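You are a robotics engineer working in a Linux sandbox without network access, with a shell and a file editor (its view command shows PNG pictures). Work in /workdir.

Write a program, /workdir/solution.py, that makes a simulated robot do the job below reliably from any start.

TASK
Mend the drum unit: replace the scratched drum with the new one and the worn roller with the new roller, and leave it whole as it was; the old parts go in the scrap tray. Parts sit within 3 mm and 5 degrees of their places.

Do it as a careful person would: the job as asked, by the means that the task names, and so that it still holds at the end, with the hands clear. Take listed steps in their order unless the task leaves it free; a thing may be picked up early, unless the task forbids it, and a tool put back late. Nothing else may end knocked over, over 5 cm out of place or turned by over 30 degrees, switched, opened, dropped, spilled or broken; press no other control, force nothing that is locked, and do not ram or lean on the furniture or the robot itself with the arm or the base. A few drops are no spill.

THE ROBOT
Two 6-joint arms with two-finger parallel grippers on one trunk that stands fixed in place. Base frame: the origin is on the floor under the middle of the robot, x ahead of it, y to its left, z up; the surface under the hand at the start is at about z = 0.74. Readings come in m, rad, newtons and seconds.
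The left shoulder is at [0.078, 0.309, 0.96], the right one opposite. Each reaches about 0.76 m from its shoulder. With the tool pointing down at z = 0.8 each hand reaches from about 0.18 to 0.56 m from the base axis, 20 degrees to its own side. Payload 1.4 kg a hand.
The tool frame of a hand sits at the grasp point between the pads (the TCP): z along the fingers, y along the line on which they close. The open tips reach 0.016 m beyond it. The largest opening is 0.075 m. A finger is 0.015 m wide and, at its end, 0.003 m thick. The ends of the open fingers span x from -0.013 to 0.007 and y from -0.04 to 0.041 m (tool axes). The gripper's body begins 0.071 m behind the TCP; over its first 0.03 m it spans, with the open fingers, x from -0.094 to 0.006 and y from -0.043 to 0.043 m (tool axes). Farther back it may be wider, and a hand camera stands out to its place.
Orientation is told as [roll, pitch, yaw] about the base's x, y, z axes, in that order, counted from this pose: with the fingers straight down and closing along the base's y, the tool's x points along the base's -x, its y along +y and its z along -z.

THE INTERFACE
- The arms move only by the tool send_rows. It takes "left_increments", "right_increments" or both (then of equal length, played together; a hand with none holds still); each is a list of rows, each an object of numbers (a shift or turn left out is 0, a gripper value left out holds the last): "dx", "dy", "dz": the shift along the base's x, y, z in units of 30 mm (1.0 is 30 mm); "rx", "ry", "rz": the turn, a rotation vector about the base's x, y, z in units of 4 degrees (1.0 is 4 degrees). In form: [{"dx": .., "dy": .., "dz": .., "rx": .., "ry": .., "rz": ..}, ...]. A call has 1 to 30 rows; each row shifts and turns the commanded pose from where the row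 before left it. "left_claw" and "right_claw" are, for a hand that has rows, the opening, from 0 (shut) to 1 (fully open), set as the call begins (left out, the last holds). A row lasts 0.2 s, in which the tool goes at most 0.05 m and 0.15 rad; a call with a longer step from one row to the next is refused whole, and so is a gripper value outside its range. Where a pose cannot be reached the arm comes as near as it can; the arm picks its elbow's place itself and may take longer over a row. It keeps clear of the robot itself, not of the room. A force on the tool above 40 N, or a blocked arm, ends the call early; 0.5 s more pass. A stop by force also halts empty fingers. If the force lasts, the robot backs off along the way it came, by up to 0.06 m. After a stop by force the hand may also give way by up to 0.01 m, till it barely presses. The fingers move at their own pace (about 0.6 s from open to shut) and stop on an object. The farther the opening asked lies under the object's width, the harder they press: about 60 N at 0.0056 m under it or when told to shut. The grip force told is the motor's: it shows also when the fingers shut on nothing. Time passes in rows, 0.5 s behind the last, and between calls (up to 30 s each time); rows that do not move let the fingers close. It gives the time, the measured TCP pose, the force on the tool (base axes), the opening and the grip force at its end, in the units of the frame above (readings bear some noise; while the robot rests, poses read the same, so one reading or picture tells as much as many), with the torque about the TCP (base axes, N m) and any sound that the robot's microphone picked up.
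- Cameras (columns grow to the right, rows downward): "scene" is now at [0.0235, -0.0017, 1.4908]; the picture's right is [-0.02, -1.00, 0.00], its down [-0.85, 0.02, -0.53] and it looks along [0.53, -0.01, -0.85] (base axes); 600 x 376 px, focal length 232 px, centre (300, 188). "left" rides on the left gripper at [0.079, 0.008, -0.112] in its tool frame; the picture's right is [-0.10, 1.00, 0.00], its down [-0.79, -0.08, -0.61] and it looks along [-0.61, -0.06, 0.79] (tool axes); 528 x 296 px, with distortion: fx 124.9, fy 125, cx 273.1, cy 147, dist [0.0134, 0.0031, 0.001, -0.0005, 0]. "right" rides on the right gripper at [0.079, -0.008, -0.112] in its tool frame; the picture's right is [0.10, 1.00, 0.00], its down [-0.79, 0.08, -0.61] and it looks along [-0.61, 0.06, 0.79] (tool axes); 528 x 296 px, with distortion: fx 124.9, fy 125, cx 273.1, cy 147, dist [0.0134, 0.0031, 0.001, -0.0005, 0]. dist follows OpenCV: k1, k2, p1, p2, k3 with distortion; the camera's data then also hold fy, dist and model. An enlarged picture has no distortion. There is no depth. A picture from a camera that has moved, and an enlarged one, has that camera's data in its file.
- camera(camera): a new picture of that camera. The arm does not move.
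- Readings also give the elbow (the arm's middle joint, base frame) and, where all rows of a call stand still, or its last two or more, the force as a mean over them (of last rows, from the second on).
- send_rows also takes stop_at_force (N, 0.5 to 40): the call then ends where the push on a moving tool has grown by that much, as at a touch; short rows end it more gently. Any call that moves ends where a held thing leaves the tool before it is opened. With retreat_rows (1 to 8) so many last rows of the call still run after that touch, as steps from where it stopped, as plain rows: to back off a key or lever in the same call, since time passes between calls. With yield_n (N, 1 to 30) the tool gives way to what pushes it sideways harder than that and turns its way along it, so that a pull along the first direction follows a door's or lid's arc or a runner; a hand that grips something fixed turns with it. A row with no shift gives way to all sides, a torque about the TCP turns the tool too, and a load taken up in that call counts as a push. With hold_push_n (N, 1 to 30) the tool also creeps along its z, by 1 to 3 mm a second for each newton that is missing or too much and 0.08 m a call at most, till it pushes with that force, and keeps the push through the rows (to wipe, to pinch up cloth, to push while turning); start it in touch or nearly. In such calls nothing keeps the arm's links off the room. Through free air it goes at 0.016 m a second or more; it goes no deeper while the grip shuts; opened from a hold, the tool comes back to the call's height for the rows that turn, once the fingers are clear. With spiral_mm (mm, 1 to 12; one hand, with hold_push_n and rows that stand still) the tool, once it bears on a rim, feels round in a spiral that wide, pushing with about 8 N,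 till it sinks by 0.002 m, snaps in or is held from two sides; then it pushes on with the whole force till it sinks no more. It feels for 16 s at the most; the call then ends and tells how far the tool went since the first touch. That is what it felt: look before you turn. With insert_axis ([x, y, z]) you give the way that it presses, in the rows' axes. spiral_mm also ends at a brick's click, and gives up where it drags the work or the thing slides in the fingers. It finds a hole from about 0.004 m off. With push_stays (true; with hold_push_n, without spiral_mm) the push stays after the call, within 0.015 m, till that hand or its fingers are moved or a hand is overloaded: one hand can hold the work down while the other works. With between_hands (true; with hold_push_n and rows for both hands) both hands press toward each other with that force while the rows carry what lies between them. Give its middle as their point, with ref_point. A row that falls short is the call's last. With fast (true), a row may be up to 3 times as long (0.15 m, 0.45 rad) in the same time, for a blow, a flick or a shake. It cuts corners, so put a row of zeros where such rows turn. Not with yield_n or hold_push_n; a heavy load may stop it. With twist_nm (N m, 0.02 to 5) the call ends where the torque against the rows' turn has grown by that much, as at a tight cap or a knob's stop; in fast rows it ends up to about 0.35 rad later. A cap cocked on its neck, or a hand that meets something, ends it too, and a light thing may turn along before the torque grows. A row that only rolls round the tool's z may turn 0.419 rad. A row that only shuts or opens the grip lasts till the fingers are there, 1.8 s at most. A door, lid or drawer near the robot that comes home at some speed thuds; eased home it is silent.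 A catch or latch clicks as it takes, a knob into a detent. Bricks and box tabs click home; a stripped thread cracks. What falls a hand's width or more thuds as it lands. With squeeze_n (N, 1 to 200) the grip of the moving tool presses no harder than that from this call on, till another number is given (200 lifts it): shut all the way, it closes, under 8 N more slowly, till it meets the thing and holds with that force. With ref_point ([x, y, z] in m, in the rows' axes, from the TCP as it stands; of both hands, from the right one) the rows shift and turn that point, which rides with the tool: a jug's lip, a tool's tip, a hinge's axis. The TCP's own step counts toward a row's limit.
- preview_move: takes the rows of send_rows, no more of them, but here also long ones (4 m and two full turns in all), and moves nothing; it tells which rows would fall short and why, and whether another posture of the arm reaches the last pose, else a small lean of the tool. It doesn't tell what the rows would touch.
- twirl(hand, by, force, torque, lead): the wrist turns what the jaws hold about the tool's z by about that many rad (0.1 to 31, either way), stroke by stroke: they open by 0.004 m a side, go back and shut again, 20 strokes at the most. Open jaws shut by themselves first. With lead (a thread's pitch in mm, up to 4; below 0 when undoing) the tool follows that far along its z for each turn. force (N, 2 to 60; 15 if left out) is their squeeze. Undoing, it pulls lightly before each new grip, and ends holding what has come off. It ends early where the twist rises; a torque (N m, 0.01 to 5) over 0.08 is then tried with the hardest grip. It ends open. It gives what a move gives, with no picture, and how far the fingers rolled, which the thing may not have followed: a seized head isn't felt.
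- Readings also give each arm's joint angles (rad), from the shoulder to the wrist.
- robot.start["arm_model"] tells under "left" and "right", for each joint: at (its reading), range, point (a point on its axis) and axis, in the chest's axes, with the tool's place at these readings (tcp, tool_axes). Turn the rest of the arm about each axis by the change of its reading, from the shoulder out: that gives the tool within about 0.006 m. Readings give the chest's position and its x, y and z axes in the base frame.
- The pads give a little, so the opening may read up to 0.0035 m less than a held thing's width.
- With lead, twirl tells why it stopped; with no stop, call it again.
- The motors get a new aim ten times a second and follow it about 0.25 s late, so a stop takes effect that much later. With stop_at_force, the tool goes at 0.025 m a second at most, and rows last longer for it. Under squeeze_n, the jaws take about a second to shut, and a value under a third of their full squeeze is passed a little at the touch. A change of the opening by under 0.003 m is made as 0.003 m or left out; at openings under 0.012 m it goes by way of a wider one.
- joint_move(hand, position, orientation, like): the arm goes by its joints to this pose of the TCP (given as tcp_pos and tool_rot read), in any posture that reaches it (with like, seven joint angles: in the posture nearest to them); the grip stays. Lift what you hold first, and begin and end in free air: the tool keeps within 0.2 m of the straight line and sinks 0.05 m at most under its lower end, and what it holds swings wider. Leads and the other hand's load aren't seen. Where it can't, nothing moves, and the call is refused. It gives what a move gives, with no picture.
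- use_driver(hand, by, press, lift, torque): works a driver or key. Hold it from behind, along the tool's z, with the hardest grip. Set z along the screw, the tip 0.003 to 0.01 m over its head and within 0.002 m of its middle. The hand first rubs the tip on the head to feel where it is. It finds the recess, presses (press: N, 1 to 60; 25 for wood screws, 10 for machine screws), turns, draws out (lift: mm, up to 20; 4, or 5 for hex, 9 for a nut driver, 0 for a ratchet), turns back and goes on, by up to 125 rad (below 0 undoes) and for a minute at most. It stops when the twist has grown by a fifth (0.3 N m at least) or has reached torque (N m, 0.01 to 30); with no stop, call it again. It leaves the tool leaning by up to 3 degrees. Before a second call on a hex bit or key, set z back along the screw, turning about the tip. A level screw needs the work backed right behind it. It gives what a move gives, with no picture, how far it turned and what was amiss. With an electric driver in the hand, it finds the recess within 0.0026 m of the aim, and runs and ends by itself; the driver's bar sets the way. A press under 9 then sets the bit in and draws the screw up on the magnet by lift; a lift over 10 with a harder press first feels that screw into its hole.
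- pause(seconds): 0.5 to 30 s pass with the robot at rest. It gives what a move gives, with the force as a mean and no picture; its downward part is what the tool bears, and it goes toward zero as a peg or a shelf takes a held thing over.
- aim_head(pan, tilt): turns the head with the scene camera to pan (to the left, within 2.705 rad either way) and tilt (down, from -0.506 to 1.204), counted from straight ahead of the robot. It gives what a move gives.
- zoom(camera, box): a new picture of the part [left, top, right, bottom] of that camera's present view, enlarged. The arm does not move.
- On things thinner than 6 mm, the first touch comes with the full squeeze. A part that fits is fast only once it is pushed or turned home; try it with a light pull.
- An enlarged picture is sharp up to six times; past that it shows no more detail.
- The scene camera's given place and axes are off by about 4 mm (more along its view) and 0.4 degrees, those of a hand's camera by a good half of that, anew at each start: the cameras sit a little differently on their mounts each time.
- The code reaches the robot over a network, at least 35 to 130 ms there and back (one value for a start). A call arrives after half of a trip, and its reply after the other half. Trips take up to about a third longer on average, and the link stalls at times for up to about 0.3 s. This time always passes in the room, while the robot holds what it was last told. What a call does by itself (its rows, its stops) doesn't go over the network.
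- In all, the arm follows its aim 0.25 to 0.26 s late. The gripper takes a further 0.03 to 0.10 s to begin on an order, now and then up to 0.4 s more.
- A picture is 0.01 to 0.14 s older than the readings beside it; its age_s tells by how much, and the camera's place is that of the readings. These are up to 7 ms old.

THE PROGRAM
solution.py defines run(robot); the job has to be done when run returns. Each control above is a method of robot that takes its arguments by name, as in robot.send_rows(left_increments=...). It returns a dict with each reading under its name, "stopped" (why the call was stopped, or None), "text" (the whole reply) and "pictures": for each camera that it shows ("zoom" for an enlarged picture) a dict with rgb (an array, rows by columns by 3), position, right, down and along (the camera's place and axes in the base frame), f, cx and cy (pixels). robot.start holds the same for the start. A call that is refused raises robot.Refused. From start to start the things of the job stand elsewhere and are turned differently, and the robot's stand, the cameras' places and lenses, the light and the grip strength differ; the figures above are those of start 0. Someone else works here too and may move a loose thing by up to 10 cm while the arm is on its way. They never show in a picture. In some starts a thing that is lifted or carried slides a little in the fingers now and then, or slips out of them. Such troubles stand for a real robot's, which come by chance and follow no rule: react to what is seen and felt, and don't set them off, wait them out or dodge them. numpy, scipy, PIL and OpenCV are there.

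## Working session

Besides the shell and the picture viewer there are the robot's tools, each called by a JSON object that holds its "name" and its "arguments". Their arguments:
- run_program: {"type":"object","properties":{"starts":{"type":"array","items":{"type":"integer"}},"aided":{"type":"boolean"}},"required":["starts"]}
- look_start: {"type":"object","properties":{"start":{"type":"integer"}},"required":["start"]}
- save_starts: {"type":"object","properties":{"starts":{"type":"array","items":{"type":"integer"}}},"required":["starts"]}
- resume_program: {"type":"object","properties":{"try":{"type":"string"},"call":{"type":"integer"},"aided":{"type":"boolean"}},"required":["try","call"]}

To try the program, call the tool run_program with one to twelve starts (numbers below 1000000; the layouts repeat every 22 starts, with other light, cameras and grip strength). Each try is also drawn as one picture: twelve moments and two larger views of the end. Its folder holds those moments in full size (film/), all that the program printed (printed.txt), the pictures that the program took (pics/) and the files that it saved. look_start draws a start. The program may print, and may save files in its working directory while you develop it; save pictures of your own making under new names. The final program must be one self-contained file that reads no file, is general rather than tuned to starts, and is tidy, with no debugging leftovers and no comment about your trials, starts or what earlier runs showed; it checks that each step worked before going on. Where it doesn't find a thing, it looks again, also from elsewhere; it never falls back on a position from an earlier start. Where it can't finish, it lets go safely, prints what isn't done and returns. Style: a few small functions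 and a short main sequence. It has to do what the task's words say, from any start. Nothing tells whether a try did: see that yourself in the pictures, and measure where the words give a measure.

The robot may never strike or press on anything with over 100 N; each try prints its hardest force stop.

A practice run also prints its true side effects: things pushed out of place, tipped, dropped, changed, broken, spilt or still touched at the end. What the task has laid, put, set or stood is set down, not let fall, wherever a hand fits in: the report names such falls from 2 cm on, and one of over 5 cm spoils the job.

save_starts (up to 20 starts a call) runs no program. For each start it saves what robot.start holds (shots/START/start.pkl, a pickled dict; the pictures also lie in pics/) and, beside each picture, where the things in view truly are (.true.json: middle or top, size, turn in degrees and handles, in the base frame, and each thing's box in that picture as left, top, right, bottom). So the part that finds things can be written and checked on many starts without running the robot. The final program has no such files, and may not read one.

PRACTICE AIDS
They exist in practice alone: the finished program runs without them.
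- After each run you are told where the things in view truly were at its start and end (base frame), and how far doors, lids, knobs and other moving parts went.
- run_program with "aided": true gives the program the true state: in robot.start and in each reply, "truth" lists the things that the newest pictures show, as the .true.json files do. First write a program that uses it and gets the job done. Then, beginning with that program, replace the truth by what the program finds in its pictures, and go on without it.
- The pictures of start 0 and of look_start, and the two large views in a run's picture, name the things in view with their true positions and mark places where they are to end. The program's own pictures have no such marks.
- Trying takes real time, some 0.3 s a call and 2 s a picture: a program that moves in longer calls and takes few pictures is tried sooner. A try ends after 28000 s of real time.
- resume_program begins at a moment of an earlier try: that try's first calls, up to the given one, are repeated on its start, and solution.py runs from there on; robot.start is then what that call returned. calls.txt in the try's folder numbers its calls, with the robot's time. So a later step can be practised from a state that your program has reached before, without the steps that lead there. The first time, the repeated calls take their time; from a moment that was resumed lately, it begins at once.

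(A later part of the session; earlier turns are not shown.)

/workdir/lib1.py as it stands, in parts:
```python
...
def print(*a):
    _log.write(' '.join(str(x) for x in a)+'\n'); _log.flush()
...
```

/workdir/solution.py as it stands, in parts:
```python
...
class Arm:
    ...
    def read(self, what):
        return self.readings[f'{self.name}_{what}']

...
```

{"name": "run_program", "arguments": {"starts": [200,201,202,203,204], "aided": false}}

```text
start 200: the program ran to its end; ended at 779 s after 625 calls; force stops 0; side effects: none; picture: runs/046_start200/film.png
truly, at the start (base frame, m): drum housing middle [0.412, 0.02, 0.77], turned -72.0 degrees; new roller middle [0.548, 0.215, 0.758], turned 8.0 degrees; new drum middle [0.471, 0.287, 0.752], turned -177.0 degrees; drum guard middle [0.408, 0.018, 0.796], turned -72.0 degrees; bearing clip middle [0.355, 0.136, 0.802], turned -72.0 degrees; bearing clip middle [0.433, -0.108, 0.802], turned -72.0 degrees; scratched drum middle [0.394, 0.014, 0.784], turned -72.0 degrees; scrap top [0.555, -0.213, 0.744], turned -90.0 degrees; memory carton middle [0.275, 0.24, 0.748], turned -98.0 degrees; roller rest middle [0.544, 0.24, 0.752], turned 8.0 degrees; push pin middle [0.512, 0.355, 0.766], turned 90.0 degrees; memory card middle [0.435, 0.412, 0.761], turned -90.0 degrees; scrap tray middle [0.555, -0.213, 0.756], turned -90.0 degrees; memory card middle [0.47, 0.412, 0.761], turned -90.0 degrees; push pin middle [0.512, 0.393, 0.766], turned 90.0 degrees; push pin middle [0.512, 0.431, 0.766], turned 90.0 degrees
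truly, at the end (base frame, m): drum housing middle [0.412, 0.013, 0.77], turned -74.0 degrees; new roller middle [0.393, 0.008, 0.766], turned -74.0 degrees; new drum middle [0.393, 0.009, 0.784], turned 106.0 degrees; drum guard middle [0.407, 0.012, 0.796], turned -74.0 degrees; bearing clip middle [0.357, 0.131, 0.802], turned -74.0 degrees; bearing clip middle [0.43, -0.115, 0.802], turned 105.0 degrees; scratched drum middle [0.56, -0.253, 0.756], turned -180.0 degrees; worn roller middle [0.562, -0.185, 0.75], turned -180.0 degrees; scrap top [0.555, -0.215, 0.744], turned -89.0 degrees; memory card middle [0.435, 0.412, 0.761], turned -90.0 degrees; memory carton middle [0.275, 0.24, 0.748], turned -98.0 degrees; memory card middle [0.47, 0.412, 0.761], turned -90.0 degrees; push pin middle [0.512, 0.431, 0.766], turned 90.0 degrees; push pin middle [0.512, 0.393, 0.766], turned 90.0 degrees; push pin middle [0.512, 0.469, 0.766], turned 90.0 degrees; push pin middle [0.512, 0.355, 0.766], turned 90.0 degrees
The drum unit is mended.

start 201: the program ran to its end; ended at 616 s after 548 calls; force stops 0; side effects: none; picture: runs/046_start201/film.png
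truly, at the start (base frame, m): drum housing middle [0.435, -0.067, 0.77], turned -98.0 degrees; new roller middle [0.523, 0.141, 0.758], turned 1.0 degrees; new drum middle [0.523, 0.186, 0.764], turned 1.0 degrees; drum guard middle [0.431, -0.066, 0.796], turned -98.0 degrees; bearing clip middle [0.435, 0.062, 0.802], turned -98.0 degrees; bearing clip middle [0.399, -0.191, 0.802], turned -98.0 degrees; scratched drum middle [0.417, -0.064, 0.784], turned -98.0 degrees; scrap top [0.555, -0.313, 0.744], turned -90.0 degrees; memory carton middle [0.275, 0.14, 0.748], turned -98.0 degrees; scrap tray middle [0.555, -0.313, 0.756], turned -90.0 degrees; memory card middle [0.435, 0.312, 0.761], turned -90.0 degrees; push pin middle [0.512, 0.255, 0.766], turned 90.0 degrees; roller rest middle [0.523, 0.166, 0.752], turned 1.0 degrees; memory card middle [0.47, 0.312, 0.761], turned -90.0 degrees; push pin middle [0.512, 0.293, 0.766], turned 90.0 degrees; push pin middle [0.512, 0.331, 0.766], turned 90.0 degrees
truly, at the end (base frame, m): drum housing middle [0.437, -0.071, 0.77], turned -98.0 degrees; new roller middle [0.418, -0.069, 0.766], turned -98.0 degrees; new drum middle [0.418, -0.068, 0.784], turned -98.0 degrees; drum guard middle [0.432, -0.07, 0.796], turned -98.0 degrees; bearing clip middle [0.435, 0.059, 0.802], turned -100.0 degrees; bearing clip middle [0.4, -0.195, 0.802], turned -97.0 degrees; scratched drum middle [0.558, -0.335, 0.756], turned 180.0 degrees; worn roller middle [0.556, -0.284, 0.75], turned -180.0 degrees; scrap top [0.555, -0.313, 0.744], turned -90.0 degrees; memory card middle [0.435, 0.312, 0.761], turned -90.0 degrees; memory card middle [0.47, 0.312, 0.761], turned -90.0 degrees; push pin middle [0.512, 0.369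, 0.766], turned 90.0 degrees; push pin middle [0.512, 0.331, 0.766], turned 90.0 degrees; push pin middle [0.512, 0.293, 0.766], turned 90.0 degrees; memory carton middle [0.275, 0.14, 0.748], turned -98.0 degrees; push pin middle [0.512, 0.255, 0.766], turned 90.0 degrees
The drum unit is mended.

start 202: the program ran to its end; ended at 885 s after 674 calls; force stops 0; side effects: none; picture: runs/046_start202/film.png
truly, at the start (base frame, m): drum housing middle [0.494, 0.05, 0.77], turned -52.0 degrees; new roller middle [0.589, 0.274, 0.758], turned -16.0 degrees; new drum middle [0.601, 0.317, 0.764], turned -16.0 degrees; drum guard middle [0.49, 0.048, 0.796], turned -52.0 degrees; bearing clip middle [0.4, 0.14, 0.802], turned -52.0 degrees; bearing clip middle [0.557, -0.063, 0.802], turned -52.0 degrees; scratched drum middle [0.478, 0.039, 0.784], turned -52.0 degrees; scrap top [0.605, -0.163, 0.744], turned -90.0 degrees; memory carton middle [0.325, 0.29, 0.748], turned -98.0 degrees; memory card middle [0.485, 0.462, 0.761], turned -90.0 degrees; push pin middle [0.562, 0.405, 0.766], turned 90.0 degrees; roller rest middle [0.596, 0.298, 0.752], turned -16.0 degrees; memory card middle [0.52, 0.462, 0.761], turned -90.0 degrees; push pin middle [0.562, 0.443, 0.766], turned 90.0 degrees; push pin middle [0.562, 0.481, 0.766], turned 90.0 degrees; cooler holder middle [0.58, 0.462, 0.749], turned -90.0 degrees
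truly, at the end (base frame, m): drum housing middle [0.494, 0.051, 0.77], turned -52.0 degrees; new roller middle [0.479, 0.039, 0.766], turned -52.0 degrees; new drum middle [0.479, 0.04, 0.784], turned -52.0 degrees; drum guard middle [0.49, 0.049, 0.796], turned -52.0 degrees; bearing clip middle [0.4, 0.141, 0.802], turned -52.0 degrees; bearing clip middle [0.557, -0.061, 0.802], turned -51.0 degrees; scratched drum middle [0.608, -0.187, 0.756], turned 0.0 degrees; worn roller middle [0.611, -0.138, 0.75], turned 180.0 degrees; scrap top [0.606, -0.166, 0.744], turned -90.0 degrees; memory carton middle [0.325, 0.29, 0.748], turned -98.0 degrees; memory card middle [0.485, 0.462, 0.761], turned -90.0 degrees; memory card middle [0.52, 0.462, 0.761], turned -90.0 degrees; push pin middle [0.562, 0.405, 0.766], turned 90.0 degrees; push pin middle [0.562, 0.443, 0.766], turned 90.0 degrees; push pin middle [0.562, 0.481, 0.766], turned 90.0 degrees; push pin middle [0.562, 0.519, 0.766], turned 90.0 degrees
The drum unit is mended.

start 203: the program ran to its end; ended at 701 s after 590 calls; force stops 0; side effects: none; picture: runs/046_start203/film.png
truly, at the start (base frame, m): drum housing middle [0.5, -0.085, 0.77], turned -67.0 degrees; new roller middle [0.542, 0.125, 0.758], turned -1.0 degrees; new drum middle [0.543, 0.17, 0.764], turned -1.0 degrees; drum guard middle [0.495, -0.086, 0.796], turned -67.0 degrees; bearing clip middle [0.433, 0.026, 0.802], turned -67.0 degrees; bearing clip middle [0.531, -0.21, 0.802], turned -67.0 degrees; scratched drum middle [0.482, -0.092, 0.784], turned -67.0 degrees; scrap top [0.555, -0.313, 0.744], turned -90.0 degrees; memory card middle [0.435, 0.312, 0.761], turned -90.0 degrees;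 memory card middle [0.47, 0.312, 0.761], turned -90.0 degrees; push pin middle [0.512, 0.369, 0.766], turned 90.0 degrees; push pin middle [0.512, 0.331, 0.766], turned 90.0 degrees; push pin middle [0.512, 0.293, 0.766], turned 90.0 degrees; main board middle [0.52, 0.54, 0.759], turned -90.0 degrees; push pin middle [0.512, 0.255, 0.766], turned 90.0 degrees; cooler holder middle [0.53, 0.312, 0.749], turned -90.0 degrees
truly, at the end (base frame, m): drum housing middle [0.501, -0.086, 0.77], turned -68.0 degrees; new roller middle [0.484, -0.094, 0.766], turned -68.0 degrees; new drum middle [0.483, -0.092, 0.784], turned -68.0 degrees; drum guard middle [0.497, -0.087, 0.796], turned -68.0 degrees; bearing clip middle [0.435, 0.026, 0.802], turned -69.0 degrees; bearing clip middle [0.532, -0.211, 0.802], turned -67.0 degrees; scratched drum middle [0.556, -0.334, 0.756], turned 180.0 degrees; worn roller middle [0.556, -0.283, 0.75], turned -180.0 degrees; scrap top [0.555, -0.313, 0.744], turned -90.0 degrees; memory card middle [0.435, 0.312, 0.761], turned -90.0 degrees; memory card middle [0.47, 0.312, 0.761], turned -90.0 degrees; push pin middle [0.512, 0.369, 0.766], turned 90.0 degrees; push pin middle [0.512, 0.331, 0.766], turned 90.0 degrees; push pin middle [0.512, 0.293, 0.766], turned 90.0 degrees; memory carton middle [0.275, 0.14, 0.748], turned -98.0 degrees; push pin middle [0.512, 0.255, 0.766], turned 90.0 degrees
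worn roller: the worn roller slipped out
The drum unit is mended.

start 204: the program ran to its end; ended at 631 s after 529 calls; force stops 0; side effects: none; picture: runs/046_start204/film.png
truly, at the start (base frame, m): drum housing middle [0.381, 0.008, 0.77], turned -125.0 degrees; new roller middle [0.528, 0.195, 0.758], turned -3.0 degrees; new drum middle [0.551, 0.281, 0.752], turned -177.0 degrees; drum guard middle [0.377, 0.011, 0.796], turned -125.0 degrees; bearing clip middle [0.438, 0.125, 0.802], turned -125.0 degrees; bearing clip middle [0.293, -0.086, 0.802], turned -125.0 degrees; scratched drum middle [0.365, 0.019, 0.784], turned -125.0 degrees; scrap top [0.555, -0.213, 0.744], turned -90.0 degrees; memory carton middle [0.275, 0.24, 0.748], turned -98.0 degrees; roller rest middle [0.529, 0.22, 0.752], turned -3.0 degrees; push pin middle [0.512, 0.355, 0.766], turned 90.0 degrees; memory card middle [0.435, 0.412, 0.761], turned -90.0 degrees; memory card middle [0.47, 0.412, 0.761], turned -90.0 degrees; push pin middle [0.512, 0.393, 0.766], turned 90.0 degrees; push pin middle [0.512, 0.431, 0.766], turned 90.0 degrees; cooler holder middle [0.53, 0.412, 0.749], turned -90.0 degrees
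truly, at the end (base frame, m): drum housing middle [0.38, 0.01, 0.77], turned -124.0 degrees; new roller middle [0.365, 0.021, 0.766], turned -124.0 degrees; new drum middle [0.365, 0.021, 0.784], turned 56.0 degrees; drum guard middle [0.377, 0.012, 0.796], turned -124.0 degrees; bearing clip middle [0.436, 0.126, 0.802], turned -124.0 degrees; bearing clip middle [0.293, -0.086, 0.802], turned -124.0 degrees; scratched drum middle [0.557, -0.235, 0.756], turned -180.0 degrees; worn roller middle [0.557, -0.186, 0.75], turned -179.0 degrees; scrap top [0.555, -0.215, 0.744], turned -89.0 degrees; memory card middle [0.435, 0.412, 0.761], turned -90.0 degrees; memory carton middle [0.275, 0.24, 0.748], turned -98.0 degrees; memory card middle [0.47, 0.412, 0.761], turned -90.0 degrees; push pin middle [0.512, 0.431, 0.766], turned 90.0 degrees; push pin middle [0.512, 0.393, 0.766], turned 90.0 degrees; push pin middle [0.512, 0.469, 0.766], turned 90.0 degrees; push pin middle [0.512, 0.355, 0.766], turned 90.0 degrees
The drum unit is mended.
```

View /workdir/runs/046_start200/film.png

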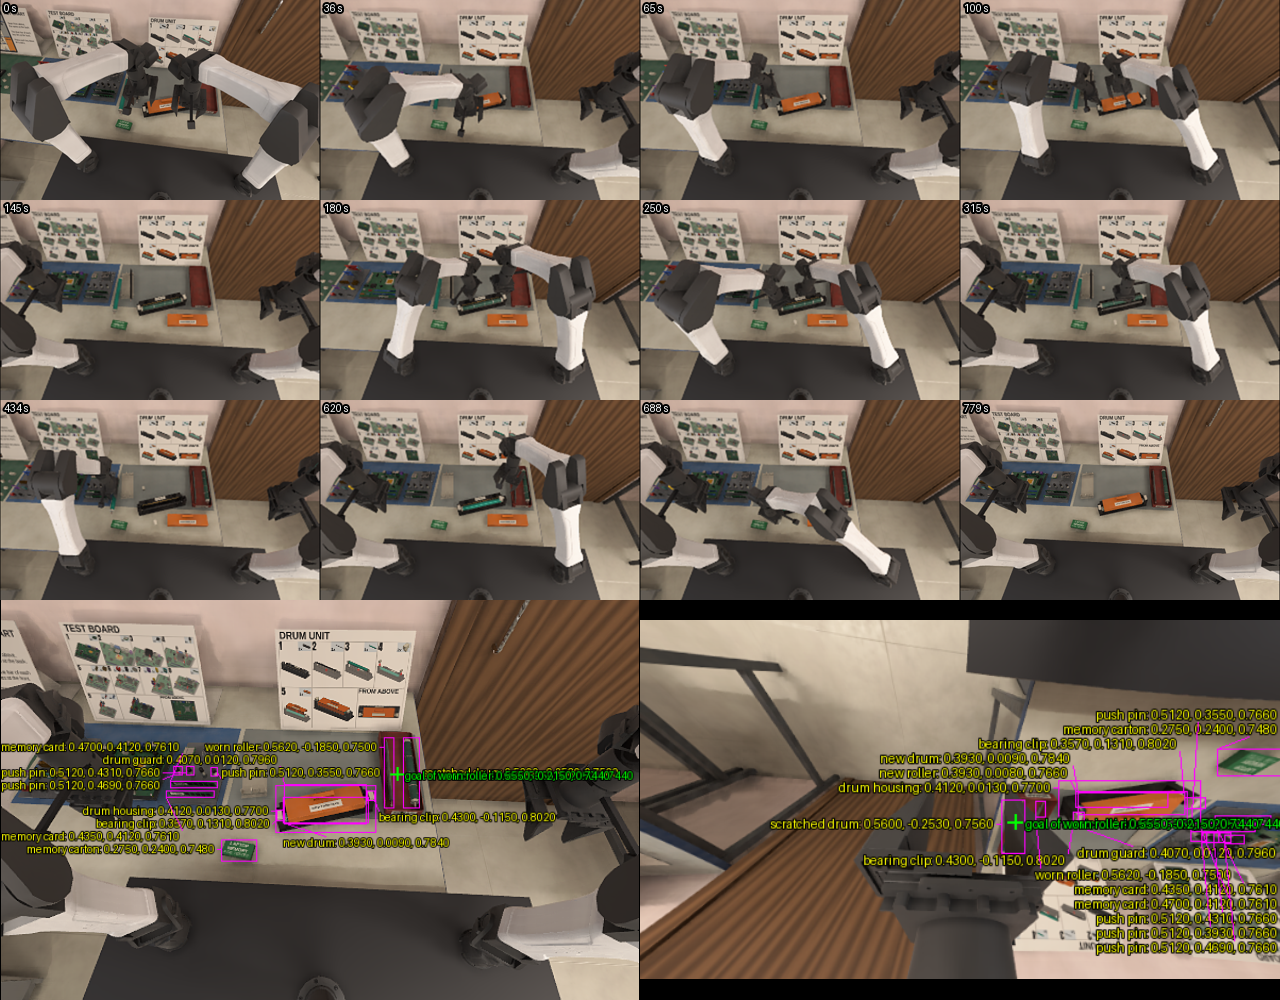

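{"name": "run_program", "arguments": {"starts": [208,210,211,213,216,219], "aided": false}}

```text
start 208: the program ran to its end; ended at 702 s after 570 calls; force stops 0; side effects: none; picture: runs/047_start208/film.png
truly, at the start (base frame, m): drum housing middle [0.472, 0.045, 0.77], turned -40.0 degrees; new roller middle [0.546, 0.241, 0.758], turned -5.0 degrees; new drum middle [0.55, 0.286, 0.764], turned -5.0 degrees; drum guard middle [0.469, 0.041, 0.796], turned -40.0 degrees; bearing clip middle [0.362, 0.113, 0.802], turned -40.0 degrees; bearing clip middle [0.557, -0.053, 0.802], turned -40.0 degrees; scratched drum middle [0.46, 0.03, 0.784], turned -40.0 degrees; scrap top [0.536, -0.173, 0.744], turned 79.0 degrees; memory carton middle [0.275, 0.24, 0.748], turned -98.0 degrees; push pin middle [0.512, 0.355, 0.766], turned 90.0 degrees; memory card middle [0.435, 0.412, 0.761], turned -90.0 degrees; roller rest middle [0.549, 0.266, 0.752], turned -5.0 degrees; memory card middle [0.47, 0.412, 0.761], turned -90.0 degrees; scrap tray middle [0.536, -0.173, 0.756], turned 79.0 degrees; push pin middle [0.512, 0.393, 0.766], turned 90.0 degrees; push pin middle [0.512, 0.431, 0.766], turned 90.0 degrees
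truly, at the end (base frame, m): drum housing middle [0.472, 0.042, 0.77], turned -41.0 degrees; new roller middle [0.46, 0.028, 0.766], turned -41.0 degrees; new drum middle [0.46, 0.027, 0.784], turned -41.0 degrees; drum guard middle [0.469, 0.039, 0.796], turned -41.0 degrees; bearing clip middle [0.363, 0.111, 0.802], turned -41.0 degrees; bearing clip middle [0.556, -0.056, 0.802], turned -39.0 degrees; scratched drum middle [0.543, -0.149, 0.756], turned -10.0 degrees; worn roller middle [0.532, -0.201, 0.75], turned -11.0 degrees; scrap top [0.536, -0.173, 0.744], turned 79.0 degrees; memory card middle [0.435, 0.412, 0.761], turned -90.0 degrees; memory carton middle [0.275, 0.24, 0.748], turned -98.0 degrees; memory card middle [0.47, 0.412, 0.761], turned -90.0 degrees; push pin middle [0.512, 0.431, 0.766], turned 90.0 degrees; push pin middle [0.512, 0.393, 0.766], turned 90.0 degrees; push pin middle [0.512, 0.469, 0.766], turned 90.0 degrees; push pin middle [0.512, 0.355, 0.766], turned 90.0 degrees
The drum unit is mended.

start 210: the program ran to its end; ended at 677 s after 573 calls; force stops 0; side effects: none; picture: runs/047_start210/film.png
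truly, at the start (base frame, m): drum housing middle [0.455, -0.011, 0.77], turned -27.0 degrees; new roller middle [0.513, 0.223, 0.758], turned -19.0 degrees; new drum middle [0.527, 0.266, 0.764], turned -19.0 degrees; drum guard middle [0.453, -0.015, 0.796], turned -27.0 degrees; bearing clip middle [0.332, 0.029, 0.802], turned -27.0 degrees; bearing clip middle [0.561, -0.085, 0.802], turned -27.0 degrees; scratched drum middle [0.447, -0.028, 0.784], turned -27.0 degrees; worn roller middle [0.447, -0.028, 0.766], turned -27.0 degrees; scrap top [0.555, -0.213, 0.744], turned -90.0 degrees; memory carton middle [0.275, 0.24, 0.748], turned -98.0 degrees; roller rest middle [0.521, 0.247, 0.752], turned -19.0 degrees; push pin middle [0.512, 0.355, 0.766], turned 90.0 degrees; memory card middle [0.435, 0.412, 0.761], turned -90.0 degrees; memory card middle [0.47, 0.412, 0.761], turned -90.0 degrees; push pin middle [0.512, 0.393, 0.766], turned 90.0 degrees; push pin middle [0.512, 0.431, 0.766], turned 90.0 degrees
truly, at the end (base frame, m): drum housing middle [0.455, -0.011, 0.77], turned -26.0 degrees; new roller middle [0.447, -0.029, 0.766], turned -26.0 degrees; new drum middle [0.447, -0.028, 0.784], turned -26.0 degrees; drum guard middle [0.453, -0.015, 0.796], turned -26.0 degrees; bearing clip middle [0.331, 0.029, 0.802], turned -27.0 degrees; bearing clip middle [0.561, -0.085, 0.802], turned -25.0 degrees; scratched drum middle [0.558, -0.231, 0.756], turned 0.0 degrees; worn roller middle [0.556, -0.183, 0.75], turned 0.0 degrees; scrap top [0.555, -0.213, 0.744], turned -90.0 degrees; memory card middle [0.435, 0.412, 0.761], turned -90.0 degrees; memory carton middle [0.275, 0.24, 0.748], turned -98.0 degrees; memory card middle [0.47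, 0.412, 0.761], turned -90.0 degrees; push pin middle [0.512, 0.431, 0.766], turned 90.0 degrees; push pin middle [0.512, 0.393, 0.766], turned 90.0 degrees; push pin middle [0.512, 0.469, 0.766], turned 90.0 degrees; push pin middle [0.512, 0.355, 0.766], turned 90.0 degrees
The drum unit is mended.

start 211: the program ran to its end; ended at 680 s after 585 calls; force stops 0; side effects: none; picture: runs/047_start211/film.png
truly, at the start (base frame, m): drum housing middle [0.415, 0.021, 0.77], turned -117.0 degrees; new roller middle [0.48, 0.238, 0.758], turned 4.0 degrees; new drum middle [0.546, 0.017, 0.752], turned -88.0 degrees; drum guard middle [0.411, 0.023, 0.796], turned -117.0 degrees; bearing clip middle [0.455, 0.144, 0.802], turned -117.0 degrees; bearing clip middle [0.34, -0.085, 0.802], turned -117.0 degrees; scratched drum middle [0.398, 0.03, 0.784], turned -117.0 degrees; scrap top [0.555, -0.213, 0.744], turned -90.0 degrees; memory carton middle [0.275, 0.24, 0.748], turned -98.0 degrees; roller rest middle [0.478, 0.263, 0.752], turned 4.0 degrees; scrap tray middle [0.555, -0.213, 0.756], turned -90.0 degrees; push pin middle [0.512, 0.355, 0.766], turned 90.0 degrees; memory card middle [0.435, 0.412, 0.761], turned -90.0 degrees; memory card middle [0.47, 0.412, 0.761], turned -90.0 degrees; push pin middle [0.512, 0.393, 0.766], turned 90.0 degrees; push pin middle [0.512, 0.431, 0.766], turned 90.0 degrees
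truly, at the end (base frame, m): drum housing middle [0.417, 0.023, 0.77], turned -116.0 degrees; new roller middle [0.4, 0.031, 0.766], turned -116.0 degrees; new drum middle [0.4, 0.032, 0.784], turned -116.0 degrees; drum guard middle [0.413, 0.025, 0.796], turned -116.0 degrees; bearing clip middle [0.457, 0.147, 0.802], turned -116.0 degrees; bearing clip middle [0.343, -0.083, 0.802], turned -117.0 degrees; scratched drum middle [0.558, -0.231, 0.756], turned -180.0 degrees; worn roller middle [0.553, -0.182, 0.75], turned -180.0 degrees; scrap top [0.555, -0.214, 0.744], turned -90.0 degrees; memory card middle [0.435, 0.412, 0.761], turned -90.0 degrees; memory carton middle [0.275, 0.24, 0.748], turned -98.0 degrees; memory card middle [0.47, 0.412, 0.761], turned -90.0 degrees; push pin middle [0.512, 0.431, 0.766], turned 90.0 degrees; push pin middle [0.512, 0.393, 0.766], turned 90.0 degrees; push pin middle [0.512, 0.469, 0.766], turned 90.0 degrees; push pin middle [0.512, 0.355, 0.766], turned 90.0 degrees
guard: the guard slipped out
The drum unit is mended.

start 213: the program ran to its end; ended at 896 s after 717 calls; force stops 0; side effects: none; picture: runs/047_start213/film.png
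truly, at the start (base frame, m): drum housing middle [0.497, 0.033, 0.77], turned -75.0 degrees; new roller middle [0.584, 0.252, 0.758], turned 3.0 degrees; new drum middle [0.581, 0.297, 0.764], turned 3.0 degrees; drum guard middle [0.493, 0.031, 0.796], turned -75.0 degrees; bearing clip middle [0.446, 0.151, 0.802], turned -75.0 degrees; bearing clip middle [0.512, -0.096, 0.802], turned -75.0 degrees; scratched drum middle [0.479, 0.028, 0.784], turned -75.0 degrees; scrap top [0.655, -0.213, 0.744], turned -90.0 degrees; memory carton middle [0.375, 0.24, 0.748], turned -98.0 degrees; roller rest middle [0.582, 0.277, 0.752], turned 3.0 degrees; memory card middle [0.535, 0.412, 0.761], turned -90.0 degrees; push pin middle [0.612, 0.355, 0.766], turned 90.0 degrees; memory card middle [0.57, 0.412, 0.761], turned -90.0 degrees; push pin middle [0.612, 0.393, 0.766], turned 90.0 degrees; push pin middle [0.612, 0.431, 0.766], turned 90.0 degrees; cooler holder middle [0.63, 0.412, 0.749], turned -90.0 degrees
truly, at the end (base frame, m): drum housing middle [0.497, 0.033, 0.77], turned -75.0 degrees; new roller middle [0.479, 0.028, 0.766], turned -75.0 degrees; new drum middle [0.478, 0.029, 0.784], turned -75.0 degrees; drum guard middle [0.493, 0.032, 0.796], turned -75.0 degrees; bearing clip middle [0.446, 0.152, 0.802], turned -75.0 degrees; bearing clip middle [0.512, -0.095, 0.802], turned -76.0 degrees; scratched drum middle [0.66, -0.229, 0.756], turned 180.0 degrees; worn roller middle [0.666, -0.185, 0.75], turned 180.0 degrees; scrap top [0.655, -0.213, 0.744], turned -90.0 degrees; memory carton middle [0.375, 0.24, 0.748], turned -98.0 degrees; memory card middle [0.535, 0.412, 0.761], turned -90.0 degrees; memory card middle [0.57, 0.412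, 0.761], turned -90.0 degrees; push pin middle [0.612, 0.393, 0.766], turned 90.0 degrees; push pin middle [0.612, 0.431, 0.766], turned 90.0 degrees; push pin middle [0.612, 0.355, 0.766], turned 90.0 degrees; push pin middle [0.612, 0.469, 0.766], turned 90.0 degrees
The drum unit is mended.

start 216: the program ran to its end; ended at 2379 s after 1624 calls; force stops 0; side effects: none; picture: runs/047_start216/film.png
truly, at the start (base frame, m): drum housing middle [0.398, 0.004, 0.77], turned -55.0 degrees; new roller middle [0.49, 0.182, 0.758], turned -1.0 degrees; new drum middle [0.491, 0.227, 0.764], turned -1.0 degrees; drum guard middle [0.394, 0.001, 0.796], turned -55.0 degrees; bearing clip middle [0.308, 0.097, 0.802], turned -55.0 degrees; bearing clip middle [0.456, -0.111, 0.802], turned -55.0 degrees; scratched drum middle [0.382, -0.007, 0.784], turned -55.0 degrees; scrap top [0.555, -0.213, 0.744], turned -90.0 degrees; memory carton middle [0.275, 0.24, 0.748], turned -98.0 degrees; roller rest middle [0.491, 0.207, 0.752], turned -1.0 degrees; push pin middle [0.512, 0.355, 0.766], turned 90.0 degrees; memory card middle [0.435, 0.412, 0.761], turned -90.0 degrees; push pin middle [0.512, 0.393, 0.766], turned 90.0 degrees; memory card middle [0.47, 0.412, 0.761], turned -90.0 degrees; push pin middle [0.512, 0.431, 0.766], turned 90.0 degrees; cooler holder middle [0.53, 0.412, 0.749], turned -90.0 degrees
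truly, at the end (base frame, m): drum housing middle [0.401, -0.007, 0.77], turned -58.0 degrees; new roller middle [0.385, -0.016, 0.766], turned -58.0 degrees; new drum middle [0.384, -0.016, 0.784], turned -58.0 degrees; drum guard middle [0.313, -0.14, 0.761], turned -85.0 degrees; bearing clip middle [0.317, 0.092, 0.802], turned -58.0 degrees; bearing clip middle [0.51, 0.039, 0.752], turned 56.0 degrees; scratched drum middle [0.56, -0.234, 0.756], turned -180.0 degrees; worn roller middle [0.561, -0.185, 0.75], turned -180.0 degrees; scrap top [0.555, -0.213, 0.744], turned -90.0 degrees; memory card middle [0.435, 0.412, 0.761], turned -90.0 degrees; memory carton middle [0.275, 0.24, 0.748], turned -98.0 degrees; memory card middle [0.47, 0.412, 0.761], turned -90.0 degrees; push pin middle [0.512, 0.431, 0.766], turned 90.0 degrees; push pin middle [0.512, 0.393, 0.766], turned 90.0 degrees; push pin middle [0.512, 0.469, 0.766], turned 90.0 degrees; push pin middle [0.512, 0.355, 0.766], turned 90.0 degrees
clip: the clip catches on the housing
clip: the clip catches on the housing
clip: the clip catches on the housing
clip: the clip catches on the housing
clip: the clip catches on the housing
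clip: the clip catches on the housing
clip: the clip catches on the housing
clip: the clip catches on the housing
clip: the clip catches on the housing
clip: the clip catches on the housing
clip: the clip catches on the housing
clip: the clip catches on the housing
clip: the clip catches on the housing
Not done: the guard is not fitted; the clip is not fitted.

start 219: the program ran to its end; ended at 787 s after 664 calls; force stops 0; side effects: none; picture: runs/047_start219/film.png
truly, at the start (base frame, m): drum housing middle [0.488, 0.016, 0.77], turned -63.0 degrees; new roller middle [0.518, 0.232, 0.758], turned -4.0 degrees; new drum middle [0.521, 0.277, 0.764], turned -4.0 degrees; drum guard middle [0.484, 0.014, 0.796], turned -63.0 degrees; bearing clip middle [0.414, 0.122, 0.802], turned -63.0 degrees; bearing clip middle [0.528, -0.107, 0.802], turned -63.0 degrees; scratched drum middle [0.471, 0.008, 0.784], turned -63.0 degrees; scrap top [0.555, -0.213, 0.744], turned -90.0 degrees; memory carton middle [0.275, 0.24, 0.748], turned -98.0 degrees; scrap tray middle [0.555, -0.213, 0.756], turned -90.0 degrees; roller rest middle [0.52, 0.257, 0.752], turned -4.0 degrees; push pin middle [0.512, 0.355, 0.766], turned 90.0 degrees; memory card middle [0.435, 0.412, 0.761], turned -90.0 degrees; memory card middle [0.47, 0.412, 0.761], turned -90.0 degrees; push pin middle [0.512, 0.393, 0.766], turned 90.0 degrees; push pin middle [0.512, 0.431, 0.766], turned 90.0 degrees
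truly, at the end (base frame, m): drum housing middle [0.489, 0.019, 0.77], turned -63.0 degrees; new roller middle [0.472, 0.01, 0.766], turned -63.0 degrees; new drum middle [0.472, 0.011, 0.784], turned -63.0 degrees; drum guard middle [0.485, 0.017, 0.796], turned -63.0 degrees; bearing clip middle [0.414, 0.125, 0.802], turned -64.0 degrees; bearing clip middle [0.53, -0.104, 0.802], turned -61.0 degrees; scratched drum middle [0.558, -0.227, 0.756], turned 180.0 degrees; worn roller middle [0.555, -0.183, 0.75], turned 180.0 degrees; scrap top [0.555, -0.213, 0.744], turned -90.0 degrees; memory card middle [0.435, 0.412, 0.761], turned -90.0 degrees; memory carton middle [0.275, 0.24, 0.748], turned -98.0 degrees; memory card middle [0.47, 0.412, 0.761], turned -90.0 degrees; push pin middle [0.512, 0.431, 0.766], turned 90.0 degrees; push pin middle [0.512, 0.393, 0.766], turned 90.0 degrees; push pin middle [0.512, 0.469, 0.766], turned 90.0 degrees; push pin middle [0.512, 0.355, 0.766], turned 90.0 degrees
The drum unit is mended.
```

```bash
cd /workdir && cmp solution.py bak/final_2055.py && echo same; wc -l solution.py; python3 -c "import ast;ast.parse(open('solution.py').read());print('parses')"
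```

```text
same
1631 solution.py
parses
```

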